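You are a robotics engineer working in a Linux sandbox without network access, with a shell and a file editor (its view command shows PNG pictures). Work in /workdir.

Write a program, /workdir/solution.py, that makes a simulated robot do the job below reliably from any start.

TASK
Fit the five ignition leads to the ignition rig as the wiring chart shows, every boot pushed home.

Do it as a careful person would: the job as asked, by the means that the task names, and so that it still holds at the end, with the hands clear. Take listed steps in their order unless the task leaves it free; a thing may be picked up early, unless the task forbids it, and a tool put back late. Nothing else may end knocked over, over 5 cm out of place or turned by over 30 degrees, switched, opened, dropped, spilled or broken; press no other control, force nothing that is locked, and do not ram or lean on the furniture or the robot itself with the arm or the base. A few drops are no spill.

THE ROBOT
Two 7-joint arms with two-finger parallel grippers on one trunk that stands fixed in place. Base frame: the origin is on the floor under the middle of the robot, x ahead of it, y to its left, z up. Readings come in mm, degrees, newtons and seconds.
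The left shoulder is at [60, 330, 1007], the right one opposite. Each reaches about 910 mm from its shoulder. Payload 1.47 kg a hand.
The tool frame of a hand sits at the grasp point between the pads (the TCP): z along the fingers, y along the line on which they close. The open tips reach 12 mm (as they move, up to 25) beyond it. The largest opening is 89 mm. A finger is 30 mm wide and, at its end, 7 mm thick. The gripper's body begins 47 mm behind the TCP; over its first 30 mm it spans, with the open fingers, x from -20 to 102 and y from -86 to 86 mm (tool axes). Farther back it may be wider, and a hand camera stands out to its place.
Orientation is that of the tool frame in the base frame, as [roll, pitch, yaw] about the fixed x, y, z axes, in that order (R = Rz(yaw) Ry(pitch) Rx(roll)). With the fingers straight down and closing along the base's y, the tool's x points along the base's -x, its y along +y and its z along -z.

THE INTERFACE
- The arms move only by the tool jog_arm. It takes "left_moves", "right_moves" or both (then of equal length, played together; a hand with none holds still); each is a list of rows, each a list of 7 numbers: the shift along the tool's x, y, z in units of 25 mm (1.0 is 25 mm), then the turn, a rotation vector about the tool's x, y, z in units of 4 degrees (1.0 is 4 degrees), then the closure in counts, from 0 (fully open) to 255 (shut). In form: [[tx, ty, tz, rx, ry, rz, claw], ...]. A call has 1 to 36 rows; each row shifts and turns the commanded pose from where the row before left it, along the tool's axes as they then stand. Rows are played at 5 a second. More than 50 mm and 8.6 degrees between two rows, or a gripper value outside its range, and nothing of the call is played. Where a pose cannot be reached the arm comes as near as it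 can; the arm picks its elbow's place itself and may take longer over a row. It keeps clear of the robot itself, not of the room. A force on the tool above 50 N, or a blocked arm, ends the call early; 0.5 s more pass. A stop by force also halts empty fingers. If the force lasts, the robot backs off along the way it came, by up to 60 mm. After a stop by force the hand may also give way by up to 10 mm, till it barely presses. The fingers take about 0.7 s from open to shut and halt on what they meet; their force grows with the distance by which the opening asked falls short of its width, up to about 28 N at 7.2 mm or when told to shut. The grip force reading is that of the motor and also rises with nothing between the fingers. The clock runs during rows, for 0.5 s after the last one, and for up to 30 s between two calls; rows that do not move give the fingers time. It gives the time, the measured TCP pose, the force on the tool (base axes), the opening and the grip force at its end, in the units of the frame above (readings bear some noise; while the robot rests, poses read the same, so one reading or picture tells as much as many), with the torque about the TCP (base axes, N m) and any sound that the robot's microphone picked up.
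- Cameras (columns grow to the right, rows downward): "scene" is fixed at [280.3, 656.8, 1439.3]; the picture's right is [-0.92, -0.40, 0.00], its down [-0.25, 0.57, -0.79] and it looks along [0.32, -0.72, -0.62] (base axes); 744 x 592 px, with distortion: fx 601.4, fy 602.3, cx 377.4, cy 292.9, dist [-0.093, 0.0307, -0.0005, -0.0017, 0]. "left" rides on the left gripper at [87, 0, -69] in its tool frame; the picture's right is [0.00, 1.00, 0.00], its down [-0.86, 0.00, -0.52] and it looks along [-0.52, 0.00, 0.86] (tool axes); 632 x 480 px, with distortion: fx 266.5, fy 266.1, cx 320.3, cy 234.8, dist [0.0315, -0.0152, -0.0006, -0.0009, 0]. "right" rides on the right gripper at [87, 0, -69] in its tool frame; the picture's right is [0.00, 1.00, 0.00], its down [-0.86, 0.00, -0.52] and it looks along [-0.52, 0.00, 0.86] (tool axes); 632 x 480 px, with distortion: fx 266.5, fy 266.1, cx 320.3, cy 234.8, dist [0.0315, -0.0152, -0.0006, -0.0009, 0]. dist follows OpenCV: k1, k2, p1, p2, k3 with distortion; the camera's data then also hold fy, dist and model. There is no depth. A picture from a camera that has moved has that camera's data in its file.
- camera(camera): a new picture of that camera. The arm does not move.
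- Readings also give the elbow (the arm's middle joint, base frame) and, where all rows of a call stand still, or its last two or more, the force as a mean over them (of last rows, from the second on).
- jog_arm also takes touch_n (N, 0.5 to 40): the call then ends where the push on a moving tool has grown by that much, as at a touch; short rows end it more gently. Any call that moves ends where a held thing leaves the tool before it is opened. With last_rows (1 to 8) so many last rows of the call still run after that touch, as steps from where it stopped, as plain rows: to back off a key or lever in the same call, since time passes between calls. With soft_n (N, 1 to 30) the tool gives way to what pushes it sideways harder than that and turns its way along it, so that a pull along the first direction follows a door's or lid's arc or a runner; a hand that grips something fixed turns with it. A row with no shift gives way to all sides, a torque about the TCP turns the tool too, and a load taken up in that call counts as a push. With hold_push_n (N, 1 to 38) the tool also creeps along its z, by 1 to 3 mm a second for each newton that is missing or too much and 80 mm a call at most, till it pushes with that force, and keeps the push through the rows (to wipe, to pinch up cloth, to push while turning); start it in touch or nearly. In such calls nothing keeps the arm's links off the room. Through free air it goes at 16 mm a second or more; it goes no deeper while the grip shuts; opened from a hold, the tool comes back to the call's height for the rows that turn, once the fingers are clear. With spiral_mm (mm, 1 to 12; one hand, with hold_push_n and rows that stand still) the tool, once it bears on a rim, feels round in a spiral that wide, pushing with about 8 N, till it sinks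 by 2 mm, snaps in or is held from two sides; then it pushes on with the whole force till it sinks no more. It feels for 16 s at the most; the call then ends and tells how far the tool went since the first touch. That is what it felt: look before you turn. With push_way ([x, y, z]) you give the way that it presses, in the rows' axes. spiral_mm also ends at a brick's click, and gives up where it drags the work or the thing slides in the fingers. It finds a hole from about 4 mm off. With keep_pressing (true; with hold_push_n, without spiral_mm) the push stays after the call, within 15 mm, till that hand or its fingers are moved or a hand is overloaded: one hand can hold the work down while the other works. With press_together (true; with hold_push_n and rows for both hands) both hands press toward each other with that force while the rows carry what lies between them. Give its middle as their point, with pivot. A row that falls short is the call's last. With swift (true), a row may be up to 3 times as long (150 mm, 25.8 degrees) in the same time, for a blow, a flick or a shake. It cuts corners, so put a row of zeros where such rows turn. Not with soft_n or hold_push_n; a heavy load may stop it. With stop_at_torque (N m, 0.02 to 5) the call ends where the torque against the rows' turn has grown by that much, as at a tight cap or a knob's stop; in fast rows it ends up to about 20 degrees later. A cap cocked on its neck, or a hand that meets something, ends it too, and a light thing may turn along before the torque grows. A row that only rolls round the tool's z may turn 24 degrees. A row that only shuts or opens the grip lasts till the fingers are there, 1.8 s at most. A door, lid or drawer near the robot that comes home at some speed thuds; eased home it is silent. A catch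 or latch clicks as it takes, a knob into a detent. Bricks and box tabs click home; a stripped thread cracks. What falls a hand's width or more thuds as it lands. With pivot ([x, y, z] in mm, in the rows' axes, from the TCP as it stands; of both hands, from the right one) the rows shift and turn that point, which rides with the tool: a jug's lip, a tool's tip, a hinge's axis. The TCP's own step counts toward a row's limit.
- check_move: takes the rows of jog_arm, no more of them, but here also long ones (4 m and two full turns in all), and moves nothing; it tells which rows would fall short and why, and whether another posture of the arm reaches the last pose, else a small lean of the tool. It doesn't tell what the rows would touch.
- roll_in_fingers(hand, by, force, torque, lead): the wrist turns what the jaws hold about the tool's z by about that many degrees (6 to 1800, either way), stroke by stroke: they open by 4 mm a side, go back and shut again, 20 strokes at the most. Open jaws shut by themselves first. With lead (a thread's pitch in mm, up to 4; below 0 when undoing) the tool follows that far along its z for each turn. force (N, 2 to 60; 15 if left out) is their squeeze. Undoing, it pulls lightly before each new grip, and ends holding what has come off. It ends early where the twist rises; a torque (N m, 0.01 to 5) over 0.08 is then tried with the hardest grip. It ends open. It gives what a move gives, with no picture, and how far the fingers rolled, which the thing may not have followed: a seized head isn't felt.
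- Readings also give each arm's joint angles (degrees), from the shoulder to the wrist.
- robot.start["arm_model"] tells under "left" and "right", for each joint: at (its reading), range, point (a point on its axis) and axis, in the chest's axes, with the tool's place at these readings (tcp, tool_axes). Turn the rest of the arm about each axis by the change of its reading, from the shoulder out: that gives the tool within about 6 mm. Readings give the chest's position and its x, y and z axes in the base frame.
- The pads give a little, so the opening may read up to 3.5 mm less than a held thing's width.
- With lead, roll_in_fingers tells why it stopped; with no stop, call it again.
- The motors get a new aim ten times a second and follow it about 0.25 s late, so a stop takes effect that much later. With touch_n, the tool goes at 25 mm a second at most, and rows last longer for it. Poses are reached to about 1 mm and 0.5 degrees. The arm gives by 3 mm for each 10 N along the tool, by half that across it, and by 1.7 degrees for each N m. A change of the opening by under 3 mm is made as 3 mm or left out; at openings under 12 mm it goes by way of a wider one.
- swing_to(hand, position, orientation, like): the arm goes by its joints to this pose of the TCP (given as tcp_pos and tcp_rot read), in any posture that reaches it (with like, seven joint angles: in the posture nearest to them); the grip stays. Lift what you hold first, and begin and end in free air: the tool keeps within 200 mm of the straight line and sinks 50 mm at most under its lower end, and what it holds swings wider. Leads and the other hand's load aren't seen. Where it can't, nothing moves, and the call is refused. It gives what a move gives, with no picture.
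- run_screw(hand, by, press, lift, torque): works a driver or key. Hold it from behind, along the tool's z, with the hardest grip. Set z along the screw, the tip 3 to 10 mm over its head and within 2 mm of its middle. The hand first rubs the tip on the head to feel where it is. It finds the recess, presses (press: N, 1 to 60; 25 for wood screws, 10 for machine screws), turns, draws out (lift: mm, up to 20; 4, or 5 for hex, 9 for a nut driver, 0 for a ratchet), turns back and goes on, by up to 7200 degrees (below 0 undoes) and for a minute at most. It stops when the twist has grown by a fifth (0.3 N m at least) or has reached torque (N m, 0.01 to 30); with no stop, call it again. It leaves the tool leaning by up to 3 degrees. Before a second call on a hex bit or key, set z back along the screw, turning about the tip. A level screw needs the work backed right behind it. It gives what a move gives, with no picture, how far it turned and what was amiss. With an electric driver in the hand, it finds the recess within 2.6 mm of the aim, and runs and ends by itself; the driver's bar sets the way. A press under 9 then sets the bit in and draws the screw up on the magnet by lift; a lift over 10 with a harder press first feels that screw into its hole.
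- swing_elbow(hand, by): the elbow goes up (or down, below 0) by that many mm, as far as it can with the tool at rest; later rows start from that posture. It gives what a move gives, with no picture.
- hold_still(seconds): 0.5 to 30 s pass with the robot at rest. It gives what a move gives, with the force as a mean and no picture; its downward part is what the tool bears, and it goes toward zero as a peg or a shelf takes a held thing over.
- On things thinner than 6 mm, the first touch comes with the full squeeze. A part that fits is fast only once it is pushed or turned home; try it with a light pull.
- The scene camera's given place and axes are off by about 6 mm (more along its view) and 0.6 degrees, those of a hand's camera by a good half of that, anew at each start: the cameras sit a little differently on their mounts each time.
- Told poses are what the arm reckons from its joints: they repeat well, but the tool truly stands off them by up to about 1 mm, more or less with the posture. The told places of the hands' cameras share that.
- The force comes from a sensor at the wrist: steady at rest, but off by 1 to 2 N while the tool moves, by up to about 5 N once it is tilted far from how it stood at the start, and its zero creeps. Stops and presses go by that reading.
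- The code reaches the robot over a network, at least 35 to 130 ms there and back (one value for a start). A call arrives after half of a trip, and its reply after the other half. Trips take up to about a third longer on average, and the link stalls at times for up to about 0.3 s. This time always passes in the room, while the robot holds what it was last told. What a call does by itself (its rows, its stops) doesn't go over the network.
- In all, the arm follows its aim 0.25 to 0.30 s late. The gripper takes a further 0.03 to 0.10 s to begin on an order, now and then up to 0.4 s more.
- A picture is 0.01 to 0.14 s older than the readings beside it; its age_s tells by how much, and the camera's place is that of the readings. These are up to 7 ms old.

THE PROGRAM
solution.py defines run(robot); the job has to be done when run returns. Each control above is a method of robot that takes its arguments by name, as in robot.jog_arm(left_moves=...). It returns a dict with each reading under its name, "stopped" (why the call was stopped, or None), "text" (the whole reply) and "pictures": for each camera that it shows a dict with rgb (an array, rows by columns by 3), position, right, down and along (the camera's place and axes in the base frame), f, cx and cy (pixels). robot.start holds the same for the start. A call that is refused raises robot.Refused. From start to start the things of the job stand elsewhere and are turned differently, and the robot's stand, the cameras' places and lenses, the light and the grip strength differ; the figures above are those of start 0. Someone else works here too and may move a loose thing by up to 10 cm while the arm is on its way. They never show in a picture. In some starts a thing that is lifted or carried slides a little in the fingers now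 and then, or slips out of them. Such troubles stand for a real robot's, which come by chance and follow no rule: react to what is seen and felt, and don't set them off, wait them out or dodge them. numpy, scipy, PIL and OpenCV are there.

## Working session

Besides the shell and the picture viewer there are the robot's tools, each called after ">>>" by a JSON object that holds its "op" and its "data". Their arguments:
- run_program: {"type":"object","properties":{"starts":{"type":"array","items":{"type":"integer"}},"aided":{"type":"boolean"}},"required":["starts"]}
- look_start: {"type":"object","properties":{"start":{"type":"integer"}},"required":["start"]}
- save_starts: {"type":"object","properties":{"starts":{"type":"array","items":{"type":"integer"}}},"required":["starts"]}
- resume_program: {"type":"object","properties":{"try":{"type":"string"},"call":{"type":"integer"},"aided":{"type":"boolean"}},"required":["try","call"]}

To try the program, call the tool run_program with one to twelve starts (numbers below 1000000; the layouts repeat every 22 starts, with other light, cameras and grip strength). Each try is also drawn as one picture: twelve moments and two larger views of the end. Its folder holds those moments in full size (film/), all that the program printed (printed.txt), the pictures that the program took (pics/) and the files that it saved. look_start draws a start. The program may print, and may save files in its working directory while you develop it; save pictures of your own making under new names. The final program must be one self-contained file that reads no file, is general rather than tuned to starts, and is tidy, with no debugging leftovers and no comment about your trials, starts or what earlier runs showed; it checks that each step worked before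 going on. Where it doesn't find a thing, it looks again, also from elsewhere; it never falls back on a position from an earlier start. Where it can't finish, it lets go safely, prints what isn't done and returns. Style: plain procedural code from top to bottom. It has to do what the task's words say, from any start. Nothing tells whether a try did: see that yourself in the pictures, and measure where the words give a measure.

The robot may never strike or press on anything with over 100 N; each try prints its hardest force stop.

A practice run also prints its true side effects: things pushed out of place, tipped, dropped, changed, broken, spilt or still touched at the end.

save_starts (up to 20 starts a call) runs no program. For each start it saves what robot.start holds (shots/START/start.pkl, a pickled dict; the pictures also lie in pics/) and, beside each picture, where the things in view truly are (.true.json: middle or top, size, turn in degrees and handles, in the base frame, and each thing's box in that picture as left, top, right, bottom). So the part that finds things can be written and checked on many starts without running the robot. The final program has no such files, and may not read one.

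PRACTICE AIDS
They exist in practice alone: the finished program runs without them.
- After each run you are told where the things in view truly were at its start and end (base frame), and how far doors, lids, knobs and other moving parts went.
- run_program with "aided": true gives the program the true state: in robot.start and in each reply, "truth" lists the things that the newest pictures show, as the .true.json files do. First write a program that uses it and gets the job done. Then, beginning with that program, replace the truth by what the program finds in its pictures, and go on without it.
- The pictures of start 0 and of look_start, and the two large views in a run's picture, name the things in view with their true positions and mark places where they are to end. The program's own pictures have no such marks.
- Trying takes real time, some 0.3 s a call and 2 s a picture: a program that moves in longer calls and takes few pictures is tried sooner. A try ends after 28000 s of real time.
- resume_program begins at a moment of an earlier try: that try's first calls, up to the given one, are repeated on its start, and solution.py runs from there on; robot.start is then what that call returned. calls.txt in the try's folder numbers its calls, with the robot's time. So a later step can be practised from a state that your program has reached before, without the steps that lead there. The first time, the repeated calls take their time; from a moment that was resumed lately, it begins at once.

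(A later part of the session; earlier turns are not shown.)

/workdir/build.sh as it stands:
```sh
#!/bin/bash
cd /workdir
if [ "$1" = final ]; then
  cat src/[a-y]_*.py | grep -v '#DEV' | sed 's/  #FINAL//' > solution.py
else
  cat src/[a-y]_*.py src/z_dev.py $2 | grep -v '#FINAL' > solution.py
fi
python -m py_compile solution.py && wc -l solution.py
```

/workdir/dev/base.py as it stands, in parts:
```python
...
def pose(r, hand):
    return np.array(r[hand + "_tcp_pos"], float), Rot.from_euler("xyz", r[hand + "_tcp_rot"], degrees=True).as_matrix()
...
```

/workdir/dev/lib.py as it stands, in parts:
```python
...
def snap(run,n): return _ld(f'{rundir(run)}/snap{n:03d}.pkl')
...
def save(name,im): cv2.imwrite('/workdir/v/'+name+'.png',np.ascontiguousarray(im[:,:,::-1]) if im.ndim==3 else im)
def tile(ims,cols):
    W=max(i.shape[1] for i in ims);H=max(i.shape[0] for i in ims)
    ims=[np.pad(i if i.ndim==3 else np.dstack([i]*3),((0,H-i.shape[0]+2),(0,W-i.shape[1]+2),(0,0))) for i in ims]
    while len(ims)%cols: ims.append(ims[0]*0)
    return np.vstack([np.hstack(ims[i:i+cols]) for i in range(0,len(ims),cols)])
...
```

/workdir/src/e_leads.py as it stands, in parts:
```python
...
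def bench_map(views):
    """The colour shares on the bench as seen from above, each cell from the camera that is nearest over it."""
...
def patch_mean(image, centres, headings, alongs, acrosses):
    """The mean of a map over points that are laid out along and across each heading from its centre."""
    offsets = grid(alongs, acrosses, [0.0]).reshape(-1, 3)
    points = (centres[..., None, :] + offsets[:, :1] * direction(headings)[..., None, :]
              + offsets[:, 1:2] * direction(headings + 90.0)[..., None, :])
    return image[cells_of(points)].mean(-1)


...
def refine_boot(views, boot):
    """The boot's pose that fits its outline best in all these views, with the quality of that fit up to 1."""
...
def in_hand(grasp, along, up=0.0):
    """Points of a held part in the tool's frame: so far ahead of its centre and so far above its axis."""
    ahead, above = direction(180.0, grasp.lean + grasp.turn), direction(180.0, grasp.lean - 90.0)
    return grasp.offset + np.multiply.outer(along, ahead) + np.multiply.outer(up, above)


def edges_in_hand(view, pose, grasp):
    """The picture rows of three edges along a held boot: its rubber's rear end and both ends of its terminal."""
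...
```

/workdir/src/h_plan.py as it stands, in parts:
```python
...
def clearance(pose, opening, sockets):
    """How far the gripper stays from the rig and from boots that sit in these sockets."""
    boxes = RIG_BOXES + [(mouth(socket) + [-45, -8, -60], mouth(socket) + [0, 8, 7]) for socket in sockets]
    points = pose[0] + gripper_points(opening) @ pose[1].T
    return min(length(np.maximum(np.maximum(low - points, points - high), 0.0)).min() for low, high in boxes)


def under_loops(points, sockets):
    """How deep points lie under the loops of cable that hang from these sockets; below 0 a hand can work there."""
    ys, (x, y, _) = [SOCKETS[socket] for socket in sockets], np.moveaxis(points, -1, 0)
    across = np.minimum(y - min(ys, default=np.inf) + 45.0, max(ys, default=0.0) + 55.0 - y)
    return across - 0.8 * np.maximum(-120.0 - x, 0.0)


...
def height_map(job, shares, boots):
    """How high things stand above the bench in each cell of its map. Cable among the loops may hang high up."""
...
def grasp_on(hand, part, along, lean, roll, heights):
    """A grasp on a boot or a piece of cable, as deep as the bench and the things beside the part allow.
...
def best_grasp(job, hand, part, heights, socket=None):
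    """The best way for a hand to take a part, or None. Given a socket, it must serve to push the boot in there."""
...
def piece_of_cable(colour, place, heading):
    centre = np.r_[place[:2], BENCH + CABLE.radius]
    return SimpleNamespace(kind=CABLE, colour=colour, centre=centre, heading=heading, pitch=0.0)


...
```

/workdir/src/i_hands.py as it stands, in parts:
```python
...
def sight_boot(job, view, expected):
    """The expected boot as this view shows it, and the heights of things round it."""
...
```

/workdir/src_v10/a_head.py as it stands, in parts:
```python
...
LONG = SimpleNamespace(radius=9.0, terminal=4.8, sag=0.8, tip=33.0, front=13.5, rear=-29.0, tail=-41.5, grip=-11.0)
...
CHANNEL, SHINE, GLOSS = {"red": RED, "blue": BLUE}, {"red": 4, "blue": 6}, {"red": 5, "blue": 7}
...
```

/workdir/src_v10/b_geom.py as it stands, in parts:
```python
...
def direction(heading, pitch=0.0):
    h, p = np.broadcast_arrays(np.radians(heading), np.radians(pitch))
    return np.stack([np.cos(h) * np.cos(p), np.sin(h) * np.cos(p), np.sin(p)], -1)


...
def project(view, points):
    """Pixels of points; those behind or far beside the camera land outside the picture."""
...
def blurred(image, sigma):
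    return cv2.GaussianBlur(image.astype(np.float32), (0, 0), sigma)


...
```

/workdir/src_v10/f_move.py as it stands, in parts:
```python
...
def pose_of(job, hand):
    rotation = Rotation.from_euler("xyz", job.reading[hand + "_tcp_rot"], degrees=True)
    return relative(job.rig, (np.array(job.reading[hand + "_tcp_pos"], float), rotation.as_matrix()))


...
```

```bash
cd /workdir/dev && cat > t78.py <<'E'
from lib import *
ims=[]
for run,n in [('055_start382',58)]:
    s=snap(run,n); g=s['held'][s['cam']]; job=SimpleNamespace(reading=s['reading'],rig=s['rig']); pose=pose_of(job,s['cam'])
    rows=edges_in_hand(s['view'],pose,g); k=g.part.kind
    exp=project(s['view'],pose[0]+in_hand(g,np.array([k.tail,k.front,k.tip]),np.array([3.5,k.radius-.5,k.terminal]))@pose[1].T)[:,1]
    im=cv2.resize(s['view'].rgb[200:400,190:450],None,fx=2.4,fy=2.4,interpolation=cv2.INTER_CUBIC); im=(255*(im/255.)**0.6).astype(np.uint8)
    for r in rows: cv2.line(im,(200,int((r-200)*2.4)),(280,int((r-200)*2.4)),(0,255,0),1)
    for r in exp: cv2.line(im,(350,int((r-200)*2.4)),(420,int((r-200)*2.4)),(255,255,0),1)
    ims.append(im)
for run,n in [('055_start262',78),('055_start262',83),('055_start205',44),('055_start205',45),('055_start322',30)]:
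    s=snap(run,n); ims.append(s['view'].rgb)
save('m1',tile(ims,3))
a,b=snap('055_start205',44),snap('055_start205',45)
job=SimpleNamespace(rig=a['rig'],seated=set(a['seated']))
boot=SimpleNamespace(kind=LONG,centre=np.array([-140,250,-50.2]),heading=66)
boot,h=sight_boot(job,b['view'],boot); print(boot); boot,q=refine_boot([a['view'],b['view']],boot); print(boot,q,best_grasp(job,'left',boot,h))
for n,c,hd in ((78,[-60.6,-142.9],87),(83,[-59.7,-160.9],94)):
    s=snap('055_start262',n); job=SimpleNamespace(rig=s['rig'],seated=set(s['seated']))
    piece=piece_of_cable('blue',np.array(c),hd); shares=bench_map([s['view']])
    places = piece.centre + np.arange(-8.0, 9.0)[:, None] * direction(piece.heading + 90.0)
    headings, own = piece.heading + np.arange(-24.0, 25.0, 4.0), blurred(shares[..., CHANNEL[piece.colour]], 2.0)
    seen = np.array([patch_mean(own, places, heading, np.arange(-16.0, 17.0, 2.0), [0.0]) for heading in headings])
    heading, place = np.unravel_index(seen.argmax(), seen.shape)
    piece = piece_of_cable(piece.colour, places[place], headings[heading])
    g=grasp_on('right',piece,0,0,0,height_map(job,shares,[]))
    print(seen.max(),piece,g.depth,clearance(g.pose,g.opening,job.seated),under_loops(piece.centre,job.seated))
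E
python3 t78.py
```

```text
namespace(kind=namespace(radius=9.0, terminal=4.8, sag=0.8, tip=33.0, front=13.5, rear=-29.0, tail=-41.5, grip=-11.0), centre=array([-138. ,  254. ,  -50.2]), heading=np.float64(66.0), pitch=0.0, colour='red', score=np.float32(0.90549535))
namespace(kind=namespace(radius=9.0, terminal=4.8, sag=0.8, tip=33.0, front=13.5, rear=-29.0, tail=-41.5, grip=-11.0), colour='red', centre=array([-140.04,  250.16,  -50.25]), heading=np.float64(65.6330262062539), pitch=np.float64(-0.6947377229821537)) 0.6655681203849512 namespace(hand='left', part=namespace(kind=namespace(radius=9.0, terminal=4.8, sag=0.8, tip=33.0, front=13.5, rear=-29.0, tail=-41.5, grip=-11.0), colour='red', centre=array([-140.04,  250.16,  -50.25]), heading=np.float64(65.6330262062539), pitch=np.float64(-0.6947377229821537)), along=-2.0, turn=np.float64(0.0), lean=0.0, roll=0.0, opening=25.0, depth=6.5, pose=(array([-140.77,  248.54,  -31.72]), array([[-0.41, -0.91, -0.01],
       [-0.91,  0.41, -0.01],
       [ 0.01,  0.  , -1.  ]])), offset=array([-2. ,  0. , 18.5]), socket=None, cost=0.45)
0.88031113 namespace(kind=namespace(radius=3.5, grip=0.0), colour='blue', centre=array([ -59.6 , -142.95,  -55.7 ]), heading=np.float64(87.0), pitch=0.0) 2.3 2.559305551631462 -37.95233595624296
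0.8611751 namespace(kind=namespace(radius=3.5, grip=0.0), colour='blue', centre=array([ -58.7 , -160.83,  -55.7 ]), heading=np.float64(94.0), pitch=0.0) 2.3 2.915240968882824 -55.830243526255884
```

View /workdir/v/m1.png

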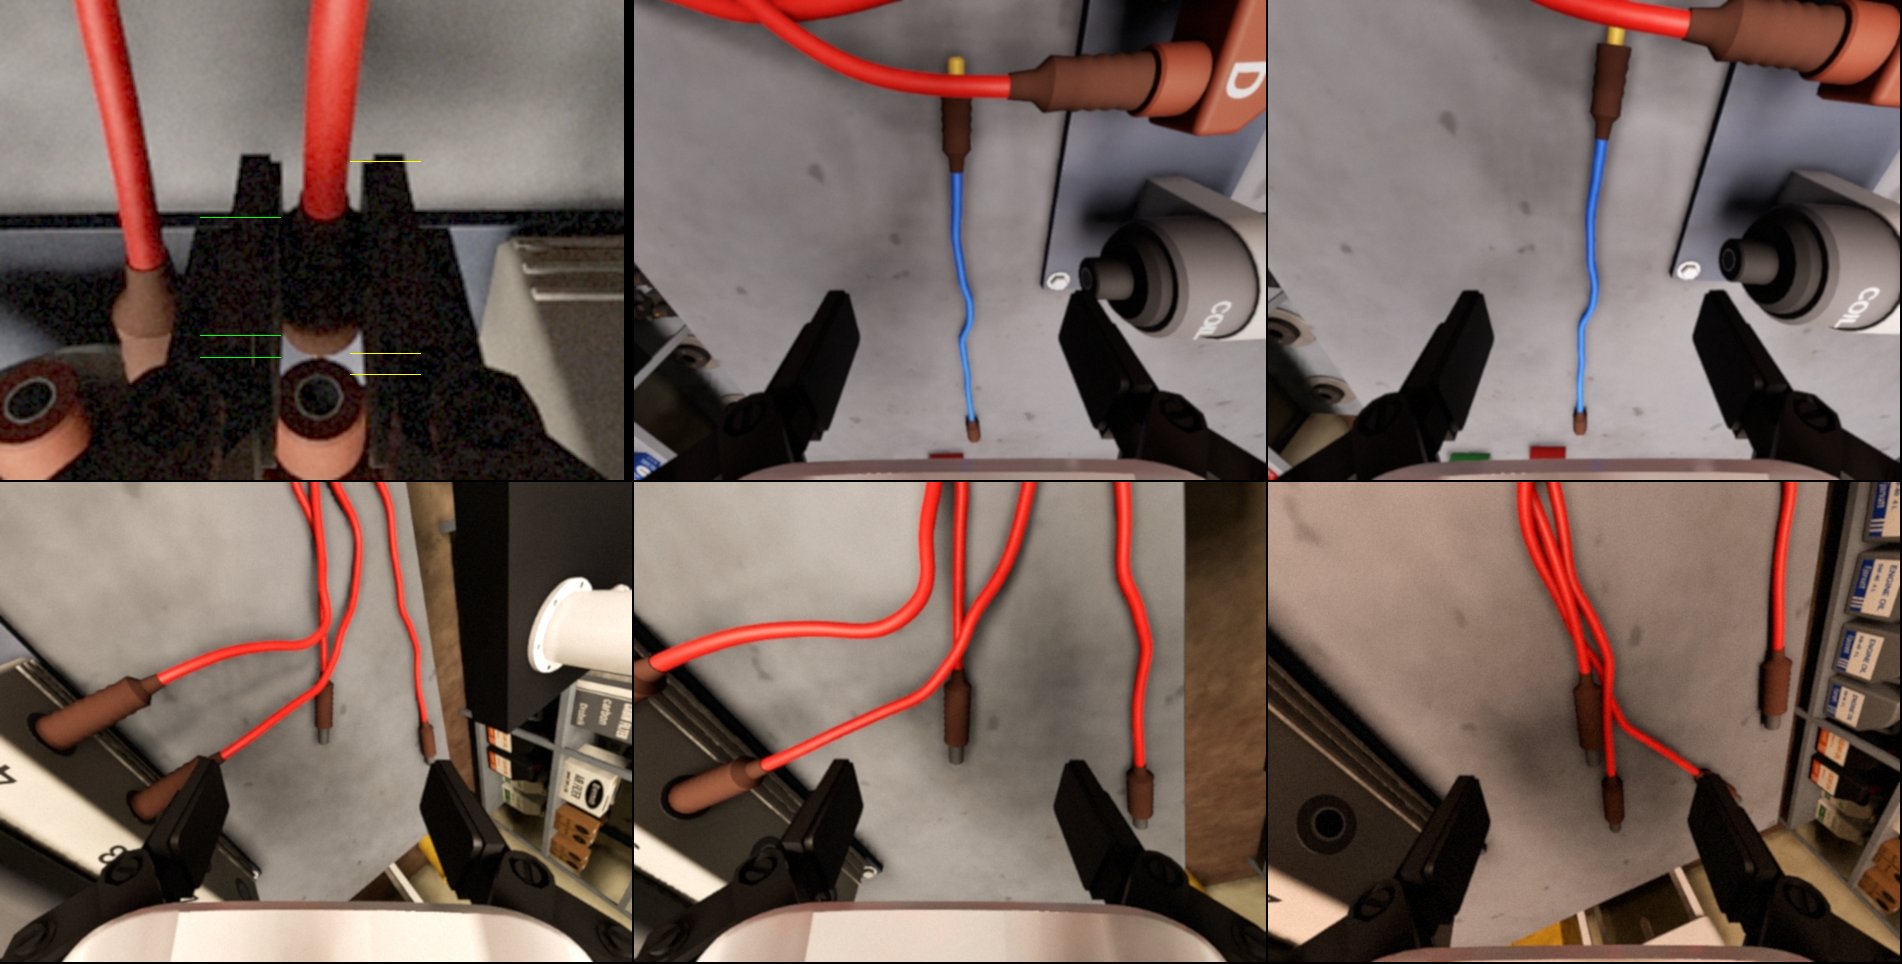

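```bash
cd /workdir && rm -rf src_v11 && cp -r src src_v11 && ./build.sh final && cp solution.py old/final_candidate_3.py && awk 'length>120{print FILENAME": "FNR": "length}' solution.py; grep -n "DEV\|log(\|trace(\|open(\|pickle\|truth" solution.py; python3 -m pyflakes solution.py 2>&1 | head; python3 - <<'E'
import ast,re,collections
src=open('/workdir/solution.py').read(); t=ast.parse(src)
names=collections.Counter(n.id for n in ast.walk(t) if isinstance(n,ast.Name) and isinstance(n.ctx,ast.Load))
for n in t.body:
    if isinstance(n,(ast.FunctionDef,ast.ClassDef)) and not names[n.name]: print('unused',n.name)
    if isinstance(n,ast.Assign):
        for x in ast.walk(n):
            if isinstance(x,ast.Name) and isinstance(x.ctx,ast.Store) and not names[x.id]: print('unused',x.id)
for f in ast.walk(t):
    if isinstance(f,ast.FunctionDef):
        used={n.id for n in ast.walk(f) if isinstance(n,ast.Name) and isinstance(n.ctx,ast.Load)}
        for a in [a.arg for a in f.args.args]+[n.id for n in ast.walk(f) if isinstance(n,ast.Name) and isinstance(n.ctx,ast.Store)]:
            if a not in used and a!='_': print(f.name,'unused',a)
import builtins
defined={n.id for n in ast.walk(t) if isinstance(n,ast.Name) and isinstance(n.ctx,ast.Store)}|{n.name for n in ast.walk(t) if isinstance(n,(ast.FunctionDef,ast.ClassDef,ast.ExceptHandler))}|{n.arg for n in ast.walk(t) if isinstance(n,ast.arg)}|{(n.asname or n.name) for n in ast.walk(t) if isinstance(n,ast.alias)}|set(dir(builtins))
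print('undefined',set(names)-defined)
E
grep -n "#" solution.py
```

```text
1568 solution.py
199:    red, green, blue = np.moveaxis(np.log(blurred(rgb, 0.6) / grey + 0.03), -1, 0)
python3.13: No module named pyflakes
unused run
undefined set()
18:# The robot.
30:# The middle of the region in which the rig is looked for, in the base frame.
33:# The rig: where the sockets lie along its front, and how far the bench is below them.
44:# Boxes round the rig's base plate and distributor, its cylinder head, and its coil.
49:# How far to the left of a socket's middle and above it a boot is aimed, in turn, until it goes in.
53:# The leads: the radii of a boot and its terminal, how much too high it is best aimed, and where its parts lie along it.
61:# Colours, against the bench's grey: hue, its tolerance and the least saturation.
67:# The map of the bench has cells of 1 mm.
72:# When to give up: after so many steps in all, or so many setbacks in a row.
84:# ---------------------------------------------------------------- geometry
152:# ---------------------------------------------------------------- pictures
209:# ---------------------------------------------------------------- seeing the rig
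334:# ---------------------------------------------------------------- seeing the leads
572:# ---------------------------------------------------------------- moving the arms
690:# ---------------------------------------------------------------- getting to know the place
756:# ---------------------------------------------------------------- choosing how to hold
880:# ---------------------------------------------------------------- choosing where to move a lead that lies badly
1013:# ---------------------------------------------------------------- taking and laying down
1195:# ---------------------------------------------------------------- plugging in
1349:# ---------------------------------------------------------------- the job
```

>>> {"op": "run_program", "data": {"starts": [500016,500017,500018,500019,500020,500021,500022,500023,500024,500025,500026]}}

```text
start 500016: the program ran to its end; ended at 663 s after 412 calls; force stops 0; side effects: none; picture: runs/056_start500016/film.png
truly, at the start (base frame, mm): plug lead middle [474.0, -155.0, 744.0]; long boot middle [478.0, 119.0, 748.0], turned -2.0 degrees; short boot middle [464.0, -419.0, 747.0], turned -1.0 degrees; plug lead middle [520.0, -17.0, 744.0]; long boot middle [524.0, 257.0, 748.0], turned -1.0 degrees; short boot middle [511.0, -281.0, 747.0], turned -1.0 degrees; plug lead middle [602.0, 28.0, 744.0]; long boot middle [628.0, 301.0, 748.0], turned -6.0 degrees; short boot middle [571.0, -234.0, 747.0], turned -6.0 degrees; plug lead middle [687.0, -169.0, 744.0]; long boot middle [672.0, 104.0, 748.0], turned -4.0 degrees; short boot middle [726.0, -430.0, 747.0], turned 9.0 degrees; coil lead middle [681.0, -192.0, 746.0]; short boot middle [705.0, -25.0, 747.0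], turned -9.0 degrees; short boot middle [646.0, -357.0, 747.0], turned 168.0 degrees
truly, at the end (base frame, mm): plug lead middle [590.0, -63.0, 781.0]; long boot middle [706.0, 100.0, 798.0], turned -88.0 degrees; short boot middle [710.0, -225.0, 798.0], turned 91.0 degrees; plug lead middle [578.0, 25.0, 779.0]; long boot middle [707.0, 160.0, 798.0], turned -88.0 degrees; short boot middle [710.0, -105.0, 798.0], turned 93.0 degrees; plug lead middle [569.0, -51.0, 772.0]; long boot middle [706.0, 40.0, 798.0], turned -88.0 degrees; short boot middle [710.0, -135.0, 798.0], turned 91.0 degrees; plug lead middle [570.0, -109.0, 769.0]; long boot middle [707.0, -20.0, 798.0], turned -89.0 degrees; short boot middle [709.0, -196.0, 798.0], turned 94.0 degrees; coil lead middle [620.0, -236.0, 793.0]; short boot middle [710.0, -165.0, 798.0], turned -90.0 degrees; short boot middle [709.0, -305.0, 798.0], turned -90.0 degrees; box of valve collets middle [630.0, -670.0, 756.0], turned -90.0 degrees
All five leads are fitted.

start 500017: the program ran to its end; ended at 736 s after 431 calls; force stops 0; side effects: none; picture: runs/056_start500017/film.png
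truly, at the start (base frame, mm): plug lead middle [424.0, 30.0, 744.0]; long boot middle [429.0, 304.0, 748.0], turned -2.0 degrees; short boot middle [413.0, -233.0, 747.0], turned -2.0 degrees; plug lead middle [477.0, -20.0, 744.0]; long boot middle [473.0, 254.0, 748.0], turned 0.0 degrees; short boot middle [476.0, -284.0, 747.0], turned 0.0 degrees; plug lead middle [519.0, 0.0, 744.0]; long boot middle [516.0, 274.0, 748.0], turned 0.0 degrees; short boot middle [516.0, -264.0, 747.0], turned 0.0 degrees; plug lead middle [597.0, -121.0, 744.0]; long boot middle [623.0, 152.0, 748.0], turned -7.0 degrees; short boot middle [570.0, -383.0, 747.0], turned -5.0 degrees; coil lead middle [583.0, -197.0, 747.0]; short boot middle [490.0, -59.0, 753.0], turned 41.0 degrees; short boot middle [636.0, -355.0, 747.0], turned -167.0 degrees
truly, at the end (base frame, mm): plug lead middle [540.0, -13.0, 781.0]; long boot middle [657.0, 150.0, 798.0], turned -88.0 degrees; short boot middle [660.0, -175.0, 798.0], turned 91.0 degrees; plug lead middle [527.0, 75.0, 779.0]; long boot middle [657.0, 210.0, 798.0], turned -88.0 degrees; short boot middle [659.0, -55.0, 798.0], turned 92.0 degrees; plug lead middle [519.0, -1.0, 771.0]; long boot middle [657.0, 90.0, 798.0], turned -89.0 degrees; short boot middle [660.0, -85.0, 797.0], turned 94.0 degrees; plug lead middle [521.0, -58.0, 769.0]; long boot middle [657.0, 30.0, 798.0], turned -88.0 degrees; short boot middle [660.0, -146.0, 798.0], turned 94.0 degrees; coil lead middle [571.0, -186.0, 793.0]; short boot middle [660.0, -115.0, 798.0], turned -90.0 degrees; short boot middle [660.0, -255.0, 798.0], turned -90.0 degrees; box of valve collets middle [580.0, -620.0, 756.0], turned -90.0 degrees
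All five leads are fitted.

start 500018: the program ran to its end; ended at 778 s after 451 calls; force stops 0; side effects: none; picture: runs/056_start500018/film.png
truly, at the start (base frame, mm): plug lead middle [321.0, 38.0, 744.0]; long boot middle [321.0, 312.0, 748.0], turned -1.0 degrees; short boot middle [315.0, -225.0, 747.0], turned -1.0 degrees; plug lead middle [463.0, -100.0, 746.0]; long boot middle [441.0, 172.0, 749.0], turned 7.0 degrees; short boot middle [455.0, -363.0, 747.0], turned -1.0 degrees; plug lead middle [484.0, 85.0, 744.0]; long boot middle [517.0, 357.0, 748.0], turned -5.0 degrees; short boot middle [472.0, -177.0, 752.0], turned 16.0 degrees; plug lead middle [416.0, 0.0, 744.0]; long boot middle [403.0, 274.0, 748.0], turned 2.0 degrees; short boot middle [424.0, -263.0, 747.0], turned 4.0 degrees; coil lead middle [486.0, -104.0, 744.0]; short boot middle [497.0, 64.0, 747.0], turned -4.0 degrees; short boot middle [472.0, -272.0, 747.0], turned -4.0 degrees
truly, at the end (base frame, mm): plug lead middle [443.0, -9.0, 778.0]; long boot middle [557.0, 150.0, 798.0], turned -89.0 degrees; short boot middle [560.0, -175.0, 798.0], turned 92.0 degrees; plug lead middle [432.0, 59.0, 773.0]; long boot middle [557.0, 210.0, 798.0], turned 89.0 degrees; short boot middle [560.0, -55.0, 797.0], turned 90.0 degrees; plug lead middle [435.0, -26.0, 768.0]; long boot middle [557.0, 30.0, 798.0], turned -90.0 degrees; short boot middle [560.0, -146.0, 798.0], turned 93.0 degrees; plug lead middle [425.0, 22.0, 771.0]; long boot middle [557.0, 90.0, 798.0], turned -89.0 degrees; short boot middle [560.0, -85.0, 798.0], turned 91.0 degrees; coil lead middle [471.0, -186.0, 790.0]; short boot middle [560.0, -115.0, 798.0], turned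 -87.0 degrees; short boot middle [560.0, -255.0, 798.0], turned 93.0 degrees; box of valve collets middle [480.0, -620.0, 756.0], turned -90.0 degrees
All five leads are fitted.

start 500019: the program ran to its end; ended at 692 s after 417 calls; force stops 0; side effects: none; picture: runs/056_start500019/film.png
truly, at the start (base frame, mm): plug lead middle [316.0, 24.0, 744.0]; long boot middle [319.0, 298.0, 748.0], turned -1.0 degrees; short boot middle [307.0, -239.0, 747.0], turned -1.0 degrees; plug lead middle [491.0, -82.0, 744.0]; long boot middle [502.0, 192.0, 748.0], turned -3.0 degrees; short boot middle [474.0, -345.0, 747.0], turned -3.0 degrees; plug lead middle [392.0, 32.0, 744.0]; long boot middle [413.0, 305.0, 748.0], turned -5.0 degrees; short boot middle [366.0, -231.0, 747.0], turned -5.0 degrees; plug lead middle [445.0, 28.0, 744.0]; long boot middle [460.0, 301.0, 748.0], turned -4.0 degrees; short boot middle [425.0, -235.0, 747.0], turned -4.0 degrees; coil lead middle [524.0, -132.0, 744.0]; short boot middle [525.0, 36.0, 747.0], turned -1.0 degrees; short boot middle [520.0, -301.0, 747.0], turned -1.0 degrees
truly, at the end (base frame, mm): plug lead middle [427.0, 124.0, 780.0]; long boot middle [556.0, 260.0, 797.0], turned -87.0 degrees; short boot middle [560.0, -5.0, 798.0], turned 93.0 degrees; plug lead middle [421.0, -7.0, 768.0]; long boot middle [557.0, 80.0, 798.0], turned -88.0 degrees; short boot middle [560.0, -96.0, 798.0], turned 94.0 degrees; plug lead middle [440.0, 37.0, 781.0]; long boot middle [557.0, 200.0, 798.0], turned -88.0 degrees; short boot middle [560.0, -125.0, 798.0], turned 91.0 degrees; plug lead middle [419.0, 49.0, 772.0]; long boot middle [556.0, 140.0, 798.0], turned -88.0 degrees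; short boot middle [560.0, -35.0, 798.0], turned 91.0 degrees; coil lead middle [471.0, -136.0, 791.0]; short boot middle [560.0, -65.0, 798.0], turned -88.0 degrees; short boot middle [560.0, -205.0, 798.0], turned 95.0 degrees; box of valve collets middle [480.0, -570.0, 756.0], turned -90.0 degrees
All five leads are fitted.

start 500020: the program ran to its end; ended at 1006 s after 574 calls; force stops 0; side effects: none; picture: runs/056_start500020/film.png
truly, at the start (base frame, mm): plug lead middle [338.0, 107.0, 744.0]; long boot middle [319.0, 381.0, 748.0], turned 3.0 degrees; short boot middle [351.0, -156.0, 747.0], turned 3.0 degrees; plug lead middle [448.0, -65.0, 744.0]; long boot middle [489.0, 206.0, 748.0], turned -9.0 degrees; short boot middle [388.0, -321.0, 747.0], turned -17.0 degrees; plug lead middle [403.0, 75.0, 744.0]; long boot middle [391.0, 348.0, 748.0], turned 2.0 degrees; short boot middle [410.0, -189.0, 747.0], turned 2.0 degrees; plug lead middle [455.0, 8.0, 747.0]; long boot middle [438.0, 279.0, 748.0], turned -2.0 degrees; short boot middle [541.0, -235.0, 749.0], turned 24.0 degrees; coil lead middle [527.0, -88.0, 744.0]; short boot middle [533.0, 80.0, 747.0], turned -3.0 degrees; short boot middle [518.0, -257.0, 748.0], turned -2.0 degrees
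truly, at the end (base frame, mm): plug lead middle [440.0, 37.0, 781.0]; long boot middle [557.0, 200.0, 798.0], turned -88.0 degrees; short boot middle [560.0, -125.0, 798.0], turned 92.0 degrees; plug lead middle [428.0, 124.0, 780.0]; long boot middle [557.0, 260.0, 797.0], turned -87.0 degrees; short boot middle [560.0, -5.0, 798.0], turned 92.0 degrees; plug lead middle [423.0, 6.0, 770.0]; long boot middle [556.0, 80.0, 798.0], turned -90.0 degrees; short boot middle [560.0, -96.0, 798.0], turned 94.0 degrees; plug lead middle [421.0, 40.0, 770.0]; long boot middle [557.0, 140.0, 798.0], turned -88.0 degrees; short boot middle [560.0, -35.0, 798.0], turned 90.0 degrees; coil lead middle [471.0, -136.0, 792.0]; short boot middle [560.0, -65.0, 798.0], turned 90.0 degrees; short boot middle [560.0, -205.0, 798.0], turned 90.0 degrees; box of valve collets middle [480.0, -570.0, 756.0], turned -90.0 degrees
Trying again, as a finger came down on something.
All five leads are fitted.

start 500021: the program ran to its end; ended at 2591 s after 1437 calls; force stops 0; side effects: none; picture: runs/056_start500021/film.png
truly, at the start (base frame, mm): plug lead middle [333.0, 61.0, 744.0]; long boot middle [331.0, 335.0, 748.0], turned 0.0 degrees; short boot middle [329.0, -202.0, 747.0], turned 0.0 degrees; plug lead middle [474.0, 204.0, 745.0]; long boot middle [411.0, 471.0, 748.0], turned 13.0 degrees; short boot middle [523.0, -54.0, 754.0], turned 10.0 degrees; plug lead middle [522.0, 5.0, 744.0]; long boot middle [486.0, 277.0, 748.0], turned 8.0 degrees; short boot middle [554.0, -256.0, 747.0], turned 9.0 degrees; plug lead middle [436.0, 101.0, 744.0]; long boot middle [453.0, 374.0, 749.0], turned -10.0 degrees; short boot middle [420.0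, -162.0, 747.0], turned -3.0 degrees; coil lead middle [507.0, -70.0, 747.0]; short boot middle [554.0, 92.0, 748.0], turned 169.0 degrees; short boot middle [483.0, -236.0, 747.0], turned -5.0 degrees
truly, at the end (base frame, mm): plug lead middle [439.0, 87.0, 781.0]; long boot middle [556.0, 250.0, 798.0], turned -88.0 degrees; short boot middle [560.0, -74.0, 798.0], turned 90.0 degrees; plug lead middle [427.0, 176.0, 780.0]; long boot middle [556.0, 310.0, 798.0], turned -88.0 degrees; short boot middle [560.0, 45.0, 798.0], turned 91.0 degrees; plug lead middle [440.0, 49.0, 772.0]; long boot middle [556.0, 190.0, 798.0], turned -88.0 degrees; short boot middle [560.0, 14.0, 798.0], turned 93.0 degrees; plug lead middle [442.0, 8.0, 771.0]; long boot middle [557.0, 130.0, 798.0], turned -89.0 degrees; short boot middle [560.0, -46.0, 798.0], turned 94.0 degrees; coil lead middle [389.0, -195.0, 750.0]; short boot middle [401.0, -30.0, 750.0], turned -170.0 degrees; short boot middle [414.0, -360.0, 747.0], turned 14.0 degrees; box of valve collets middle [480.0, -520.0, 756.0], turned -90.0 degrees
Trying again, as a finger came down on something.
Giving up: too many tries have failed.
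Not done: no boot is surely home in middle, coil.

start 500022: the program ran to its end; ended at 735 s after 448 calls; force stops 0; side effects: none; picture: runs/056_start500022/film.png
truly, at the start (base frame, mm): plug lead middle [489.0, -85.0, 744.0]; long boot middle [554.0, 181.0, 750.0], turned 175.0 degrees; short boot middle [430.0, -343.0, 750.0], turned -177.0 degrees; plug lead middle [407.0, 33.0, 744.0]; long boot middle [392.0, 307.0, 748.0], turned 3.0 degrees; short boot middle [416.0, -230.0, 747.0], turned 3.0 degrees; plug lead middle [465.0, -1.0, 744.0]; long boot middle [465.0, 273.0, 748.0], turned -1.0 degrees; short boot middle [446.0, -263.0, 754.0], turned 7.0 degrees; plug lead middle [464.0, -15.0, 748.0]; long boot middle [485.0, 257.0, 748.0], turned 171.0 degrees; short boot middle [487.0, -276.0, 747.0], turned -173.0 degrees; coil lead middle [586.0, -110.0, 744.0]; short boot middle [583.0, 58.0, 747.0], turned 1.0 degrees; short boot middle [587.0, -279.0, 747.0], turned 1.0 degrees
truly, at the end (base frame, mm): plug lead middle [487.0, -14.0, 784.0]; long boot middle [606.0, 150.0, 798.0], turned 92.0 degrees; short boot middle [610.0, -175.0, 798.0], turned -88.0 degrees; plug lead middle [470.0, -60.0, 770.0]; long boot middle [607.0, 30.0, 798.0], turned -88.0 degrees; short boot middle [609.0, -146.0, 798.0], turned 94.0 degrees; plug lead middle [477.0, 75.0, 780.0]; long boot middle [607.0, 210.0, 798.0], turned -87.0 degrees; short boot middle [609.0, -55.0, 798.0], turned 93.0 degrees; plug lead middle [469.0, 0.0, 774.0]; long boot middle [607.0, 90.0, 798.0], turned 91.0 degrees; short boot middle [610.0, -85.0, 798.0], turned -88.0 degrees; coil lead middle [521.0, -185.0, 794.0]; short boot middle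 [610.0, -115.0, 798.0], turned -90.0 degrees; short boot middle [610.0, -255.0, 798.0], turned -91.0 degrees; box of valve collets middle [530.0, -620.0, 756.0], turned -90.0 degrees
All five leads are fitted.

start 500023: the program ran to its end; ended at 686 s after 442 calls; force stops 0; side effects: none; picture: runs/056_start500023/film.png
truly, at the start (base frame, mm): plug lead middle [326.0, 87.0, 744.0]; long boot middle [321.0, 361.0, 748.0], turned 0.0 degrees; short boot middle [325.0, -176.0, 747.0], turned 0.0 degrees; plug lead middle [375.0, 71.0, 744.0]; long boot middle [370.0, 345.0, 748.0], turned 0.0 degrees; short boot middle [374.0, -192.0, 747.0], turned 0.0 degrees; plug lead middle [463.0, -8.0, 744.0]; long boot middle [476.0, 266.0, 748.0], turned -3.0 degrees; short boot middle [445.0, -271.0, 747.0], turned -3.0 degrees; plug lead middle [534.0, 31.0, 744.0]; long boot middle [521.0, 305.0, 748.0], turned 2.0 degrees; short boot middle [541.0, -232.0, 747.0], turned 2.0 degrees; coil lead middle [508.0, -61.0, 744.0]; short boot middle [518.0, 108.0, 747.0], turned -4.0 degrees; short boot middle [494.0, -229.0, 747.0], turned -4.0 degrees
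truly, at the end (base frame, mm): plug lead middle [428.0, 174.0, 779.0]; long boot middle [556.0, 310.0, 798.0], turned -87.0 degrees; short boot middle [560.0, 45.0, 798.0], turned 93.0 degrees; plug lead middle [440.0, 88.0, 781.0]; long boot middle [557.0, 250.0, 798.0], turned -88.0 degrees; short boot middle [560.0, -75.0, 798.0], turned 91.0 degrees; plug lead middle [420.0, 100.0, 769.0]; long boot middle [557.0, 190.0, 798.0], turned -88.0 degrees; short boot middle [560.0, 15.0, 798.0], turned 92.0 degrees; plug lead middle [429.0, 42.0, 770.0]; long boot middle [557.0, 130.0, 798.0], turned -89.0 degrees; short boot middle [560.0, -46.0, 798.0], turned 94.0 degrees; coil lead middle [470.0, -85.0, 795.0]; short boot middle [560.0, -15.0, 798.0], turned -91.0 degrees; short boot middle [560.0, -155.0, 798.0], turned -90.0 degrees; box of valve collets middle [480.0, -520.0, 756.0], turned -90.0 degrees
All five leads are fitted.

start 500024: the program ran to its end; ended at 710 s after 419 calls; force stops 0; side effects: none; picture: runs/056_start500024/film.png
truly, at the start (base frame, mm): plug lead middle [462.0, 93.0, 745.0]; long boot middle [468.0, 365.0, 748.0], turned -4.0 degrees; short boot middle [433.0, -166.0, 748.0], turned -15.0 degrees; plug lead middle [462.0, 3.0, 749.0]; long boot middle [449.0, 276.0, 754.0], turned -167.0 degrees; short boot middle [463.0, -260.0, 747.0], turned 2.0 degrees; plug lead middle [515.0, 0.0, 744.0]; long boot middle [515.0, 273.0, 748.0], turned -1.0 degrees; short boot middle [510.0, -264.0, 747.0], turned -1.0 degrees; plug lead middle [561.0, 102.0, 744.0]; long boot middle [556.0, 375.0, 748.0], turned 0.0 degrees; short boot middle [560.0, -162.0, 747.0], turned 0.0 degrees; coil lead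 middle [608.0, -43.0, 744.0]; short boot middle [582.0, 124.0, 747.0], turned 8.0 degrees; short boot middle [631.0, -210.0, 747.0], turned 8.0 degrees
truly, at the end (base frame, mm): plug lead middle [537.0, -14.0, 782.0]; long boot middle [656.0, 150.0, 798.0], turned -90.0 degrees; short boot middle [660.0, -175.0, 798.0], turned -92.0 degrees; plug lead middle [519.0, -3.0, 775.0]; long boot middle [657.0, 90.0, 798.0], turned 88.0 degrees; short boot middle [659.0, -85.0, 798.0], turned 89.0 degrees; plug lead middle [527.0, 74.0, 778.0]; long boot middle [656.0, 210.0, 798.0], turned -87.0 degrees; short boot middle [659.0, -55.0, 798.0], turned 93.0 degrees; plug lead middle [521.0, -55.0, 769.0]; long boot middle [657.0, 30.0, 798.0], turned -89.0 degrees; short boot middle [660.0, -146.0, 798.0], turned 95.0 degrees; coil lead middle [571.0, -186.0, 792.0]; short boot middle [659.0, -115.0, 798.0], turned -88.0 degrees; short boot middle [660.0, -255.0, 798.0], turned 92.0 degrees; box of valve collets middle [580.0, -620.0, 756.0], turned -90.0 degrees
All five leads are fitted.

start 500025: the program ran to its end; ended at 740 s after 465 calls; force stops 0; side effects: none; picture: runs/056_start500025/film.png
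truly, at the start (base frame, mm): plug lead middle [374.0, 72.0, 744.0]; long boot middle [382.0, 345.0, 748.0], turned -2.0 degrees; short boot middle [361.0, -192.0, 747.0], turned -2.0 degrees; plug lead middle [416.0, 49.0, 744.0]; long boot middle [424.0, 323.0, 748.0], turned -2.0 degrees; short boot middle [402.0, -214.0, 747.0], turned -2.0 degrees; plug lead middle [468.0, 140.0, 744.0]; long boot middle [481.0, 413.0, 748.0], turned -3.0 degrees; short boot middle [450.0, -123.0, 747.0], turned -3.0 degrees; plug lead middle [538.0, -64.0, 748.0]; long boot middle [505.0, 208.0, 748.0], turned 8.0 degrees; short boot middle [546.0, -327.0, 749.0], turned -179.0 degrees; coil lead middle [549.0, -5.0, 745.0]; short boot middle [577.0, 160.0, 747.0], turned -8.0 degrees; short boot middle [494.0, -164.0, 748.0], turned 156.0 degrees
truly, at the end (base frame, mm): plug lead middle [478.0, 124.0, 782.0]; long boot middle [607.0, 260.0, 798.0], turned -89.0 degrees; short boot middle [610.0, -5.0, 798.0], turned 93.0 degrees; plug lead middle [469.0, 49.0, 772.0]; long boot middle [606.0, 140.0, 798.0], turned -88.0 degrees; short boot middle [610.0, -35.0, 798.0], turned 92.0 degrees; plug lead middle [489.0, 36.0, 783.0]; long boot middle [606.0, 200.0, 798.0], turned -88.0 degrees; short boot middle [610.0, -125.0, 798.0], turned 91.0 degrees; plug lead middle [470.0, -8.0, 770.0]; long boot middle [607.0, 80.0, 798.0], turned -93.0 degrees; short boot middle [609.0, -96.0, 798.0], turned -88.0 degrees; coil lead middle [521.0, -134.0, 795.0]; short boot middle [610.0, -65.0, 798.0], turned 91.0 degrees; short boot middle [610.0, -205.0, 798.0], turned 89.0 degrees; box of valve collets middle [530.0, -570.0, 756.0], turned -90.0 degrees
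Trying again, as a finger came down on something.
All five leads are fitted.

start 500026: the program ran to its end; ended at 709 s after 422 calls; force stops 0; side effects: none; picture: runs/056_start500026/film.png
truly, at the start (base frame, mm): plug lead middle [421.0, 149.0, 744.0]; long boot middle [417.0, 423.0, 748.0], turned 0.0 degrees; short boot middle [418.0, -115.0, 747.0], turned 0.0 degrees; plug lead middle [503.0, 2.0, 744.0]; long boot middle [477.0, 275.0, 748.0], turned 5.0 degrees; short boot middle [540.0, -260.0, 747.0], turned 10.0 degrees; plug lead middle [558.0, 66.0, 746.0]; long boot middle [603.0, 329.0, 748.0], turned 0.0 degrees; short boot middle [420.0, -149.0, 748.0], turned -55.0 degrees; plug lead middle [583.0, -14.0, 746.0]; long boot middle [538.0, 256.0, 748.0], turned 7.0 degrees; short boot middle [626.0, -274.0, 747.0], turned 10.0 degrees; coil lead middle [617.0, 18.0, 748.0]; short boot middle [640.0, 185.0, 747.0], turned 178.0 degrees; short boot middle [574.0, -144.0, 748.0], turned -20.0 degrees
truly, at the end (base frame, mm): plug lead middle [520.0, 40.0, 770.0]; long boot middle [656.0, 130.0, 798.0], turned -89.0 degrees; short boot middle [660.0, -46.0, 798.0], turned 94.0 degrees; plug lead middle [528.0, 175.0, 778.0]; long boot middle [657.0, 310.0, 798.0], turned -88.0 degrees; short boot middle [660.0, 45.0, 798.0], turned 94.0 degrees; plug lead middle [544.0, 87.0, 768.0]; long boot middle [657.0, 250.0, 798.0], turned -88.0 degrees; short boot middle [660.0, -75.0, 798.0], turned 92.0 degrees; plug lead middle [519.0, 99.0, 773.0]; long boot middle [656.0, 190.0, 798.0], turned -89.0 degrees; short boot middle [660.0, 15.0, 798.0], turned 90.0 degrees; coil lead middle [570.0, -86.0, 792.0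]; short boot middle [660.0, -15.0, 798.0], turned -90.0 degrees; short boot middle [660.0, -155.0, 798.0], turned -92.0 degrees; box of valve collets middle [580.0, -520.0, 756.0], turned -90.0 degrees
All five leads are fitted.
```

```bash
cd /workdir/dev && cat frompics.py surveys.py t61.py && time python3 frompics.py 056_start500021 && SC=0.42 COLS=4 python3 surveys.py 056_start500021 0 1 2 3 4 5 6 7 8 9 10 11 12 13 14 15 16 17 18 19 25 30 40 49
```

```text
# makes snap files for a run of the final build, from its saved pictures
from lib import *
import json
for run in sys.argv[1:]:
    d=rundir(run); pics=[]
    for f in sorted(glob.glob(d+'/pics/*_[lr]*.png'),key=lambda f:int(os.path.basename(f).split('_')[0])):
        n,hand=os.path.basename(f)[:-4].split('_')
        if int(n)==0: continue
        p=json.load(open(f[:-3]+'json')); p['rgb']=cv2.imread(f)[:,:,::-1].copy(); p.setdefault('f',p.get('fx')); pics.append((int(n),hand,p))
    job=SimpleNamespace(rig=(SEARCH_MIDDLE,np.eye(3)),camera_error={h:np.zeros(6) for h in HANDS})
    origin=find_cap(view_of(pics[0][2],np.zeros(6),job.rig))
    rings,job.rig=find_rings(pics[1][2],np.zeros(6),compose(job.rig,(origin,np.eye(3))),np.arange(-20.,21,2.5),np.arange(-9.,10,3))
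    S=[('right',pics[1][2],rings)]
    for n,hand,p in pics[2:12]:
        rings,_=find_rings(p,job.camera_error[hand],job.rig,np.arange(-12.,13,2))
        if len(rings)>=3: S.append((hand,p,rings)); miss=adjust(job,S)
    print(run,job.rig[0],miss)
    views=[view_of(p,job.camera_error[h],job.rig) for n,h,p in pics]
    high=[abs(v.place[2]-271)<15 and abs(v.place[0]+200)<40 for v in views]
    tags=['other']*len(pics); seated={}
    i=0
    while i<len(pics)-3:
        if all(high[i:i+4]) and [h for _,h,_ in pics[i:i+4]]==['left','left','right','right']:
            vs=views[i:i+4]
            for v in vs: v.shares=colour_shares(v.rgb,bench_colour(v))
            s=[k for k in SOCKETS if standing_out(vs,k) is not None]
            for v in vs: del v.shares
            for j in range(i,i+4): tags[j]='survey'; seated[j]=s
            i+=4
        else: i+=1
    last=[]; cams=[l.split()[0] for l in open(d+'/calls.txt') if 'camera' in l]
    for i,(n,hand,p) in enumerate(pics):
        last=seated.get(i,last)
        pickle.dump(dict(cam=hand,picture=dict(p,rgb=cv2.imencode('.png',p['rgb'])[1]),truth=None,reading={},error=job.camera_error[hand],rig=job.rig,held={},seated=last,tag=tags[i]),open(d+'/snap%03d.pkl'%(i+1),'wb'))
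        if tags[i]=='survey' and (sum(t=='survey' for t in tags[:i+1])%4==0): print('  survey',sum(t=='survey' for t in tags[:i+1])//4-1,'snap',i+1,'call',cams[i],''.join(last))
from lib import *
run=sys.argv[1]; want=[int(a) for a in sys.argv[2:]]
fs=[f for f in sorted(glob.glob(rundir(run)+'/snap*.pkl')) if 'survey' in pickle.load(open(f,'rb'))['tag']]
ims=[]
for k in range(len(fs)//4):
    if want and k not in want: continue
    vs=[lib_ld(f)['view'] for f in fs[4*k:4*k+4]]
    ims.append(upright(rgb_map(vs),'step %d'%k,float(os.environ.get("SC",0.55))))
save('m1',tile(ims,int(os.environ.get("COLS",3))))
# blue lead's clearing shift offline
from lib import *
def mkjob(ss):
    return SimpleNamespace(rig=ss[0]['rig'],seated=set(ss[0]['seated']),failures=[],shifts=0,setbacks=0,held={},sockets={},chance=np.random.default_rng(0))
run=sys.argv[1]
fs=[f for f in sorted(glob.glob(rundir(run)+'/snap*.pkl')) if 'survey' in pickle.load(open(f,'rb'))['tag']]
ims=[]
for k in map(int,sys.argv[2:]):
    ss=[lib_ld(f) for f in fs[4*k:4*k+4]]
    job=mkjob(ss); vs=[s['view'] for s in ss]
    leads=loose_leads(job,vs)
    print('step',k,''.join(sorted(job.seated)),[(l.colour,list(l.ends)) for l in leads])
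    im=draw_leads(rgb_map(vs),[l for l in leads if l.colour=='blue'])
    t=time.time(); feed=feeding_shift(job); t=time.time()-t
    if 1:
            for name,s in [('drag',best_shift_of(job,l,{'left'},RED_SOCKETS)) for l in leads if l.colour=='blue']+[('feed %.1fs'%t,feed)]:
                print('   ',name,round(s.cost,1),*([s.grasp.part.centre[:2],round(s.grasp.part.heading),'->',s.place[:2],round(s.heading)] if s.cost<np.inf else []))
    ims.append(upright(im,'step %d'%k,0.6))
save('m1',tile(ims,2))
056_start500021 [569.62 -15.26 798.24] 0.15037262309141397
  survey 0 snap 17 call 42 
  survey 1 snap 23 call 67 
  survey 2 snap 33 call 137 4C
  survey 3 snap 41 call 167 4C
  survey 4 snap 51 call 239 34BC
  survey 5 snap 57 call 264 34BC
  survey 6 snap 63 call 288 34BC
  survey 7 snap 73 call 357 234BCD
  survey 8 snap 79 call 381 234BCD
  survey 9 snap 85 call 405 234BCD
  survey 10 snap 95 call 472 1234ABCD
  survey 11 snap 101 call 496 1234ABCD
  survey 12 snap 107 call 520 1234ABCD
  survey 13 snap 113 call 545 1234ABCD
  survey 14 snap 119 call 570 1234ABCD
  survey 15 snap 125 call 594 1234ABCD
  survey 16 snap 131 call 618 1234ABCD
  survey 17 snap 137 call 643 1234ABCD
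  survey 18 snap 143 call 667 1234ABCD
  survey 19 snap 149 call 692 1234ABCD
  survey 20 snap 155 call 716 1234ABCD
  survey 21 snap 161 call 740 1234ABCD
  survey 22 snap 167 call 764 1234ABCD
  survey 23 snap 173 call 788 1234ABCD
  survey 24 snap 179 call 812 1234ABCD
  survey 25 snap 185 call 836 1234ABCD
  survey 26 snap 191 call 860 1234ABCD
  survey 27 snap 197 call 884 1234ABCD
  survey 28 snap 203 call 908 1234ABCD
  survey 29 snap 209 call 933 1234ABCD
  survey 30 snap 215 call 957 1234ABCD
  survey 31 snap 221 call 981 1234ABCD
  survey 32 snap 227 call 1005 1234ABCD
  survey 33 snap 233 call 1029 1234ABCD
  survey 34 snap 239 call 1053 1234ABCD
  survey 35 snap 245 call 1077 1234ABCD
  survey 36 snap 251 call 1101 1234ABCD
  survey 37 snap 257 call 1126 1234ABCD
  survey 38 snap 263 call 1151 1234ABCD
  survey 39 snap 269 call 1177 1234ABCD
  survey 40 snap 275 call 1202 1234ABCD
  survey 41 snap 281 call 1227 1234ABCD
  survey 42 snap 287 call 1251 1234ABCD
  survey 43 snap 293 call 1275 1234ABCD
  survey 44 snap 299 call 1299 1234ABCD
  survey 45 snap 305 call 1323 1234ABCD
  survey 46 snap 311 call 1348 1234ABCD
  survey 47 snap 317 call 1373 1234ABCD
  survey 48 snap 323 call 1397 1234ABCD
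  survey 49 snap 329 call 1421 1234ABCD
real	0m24.254s
user	0m19.699s
sys	0m1.570s
```

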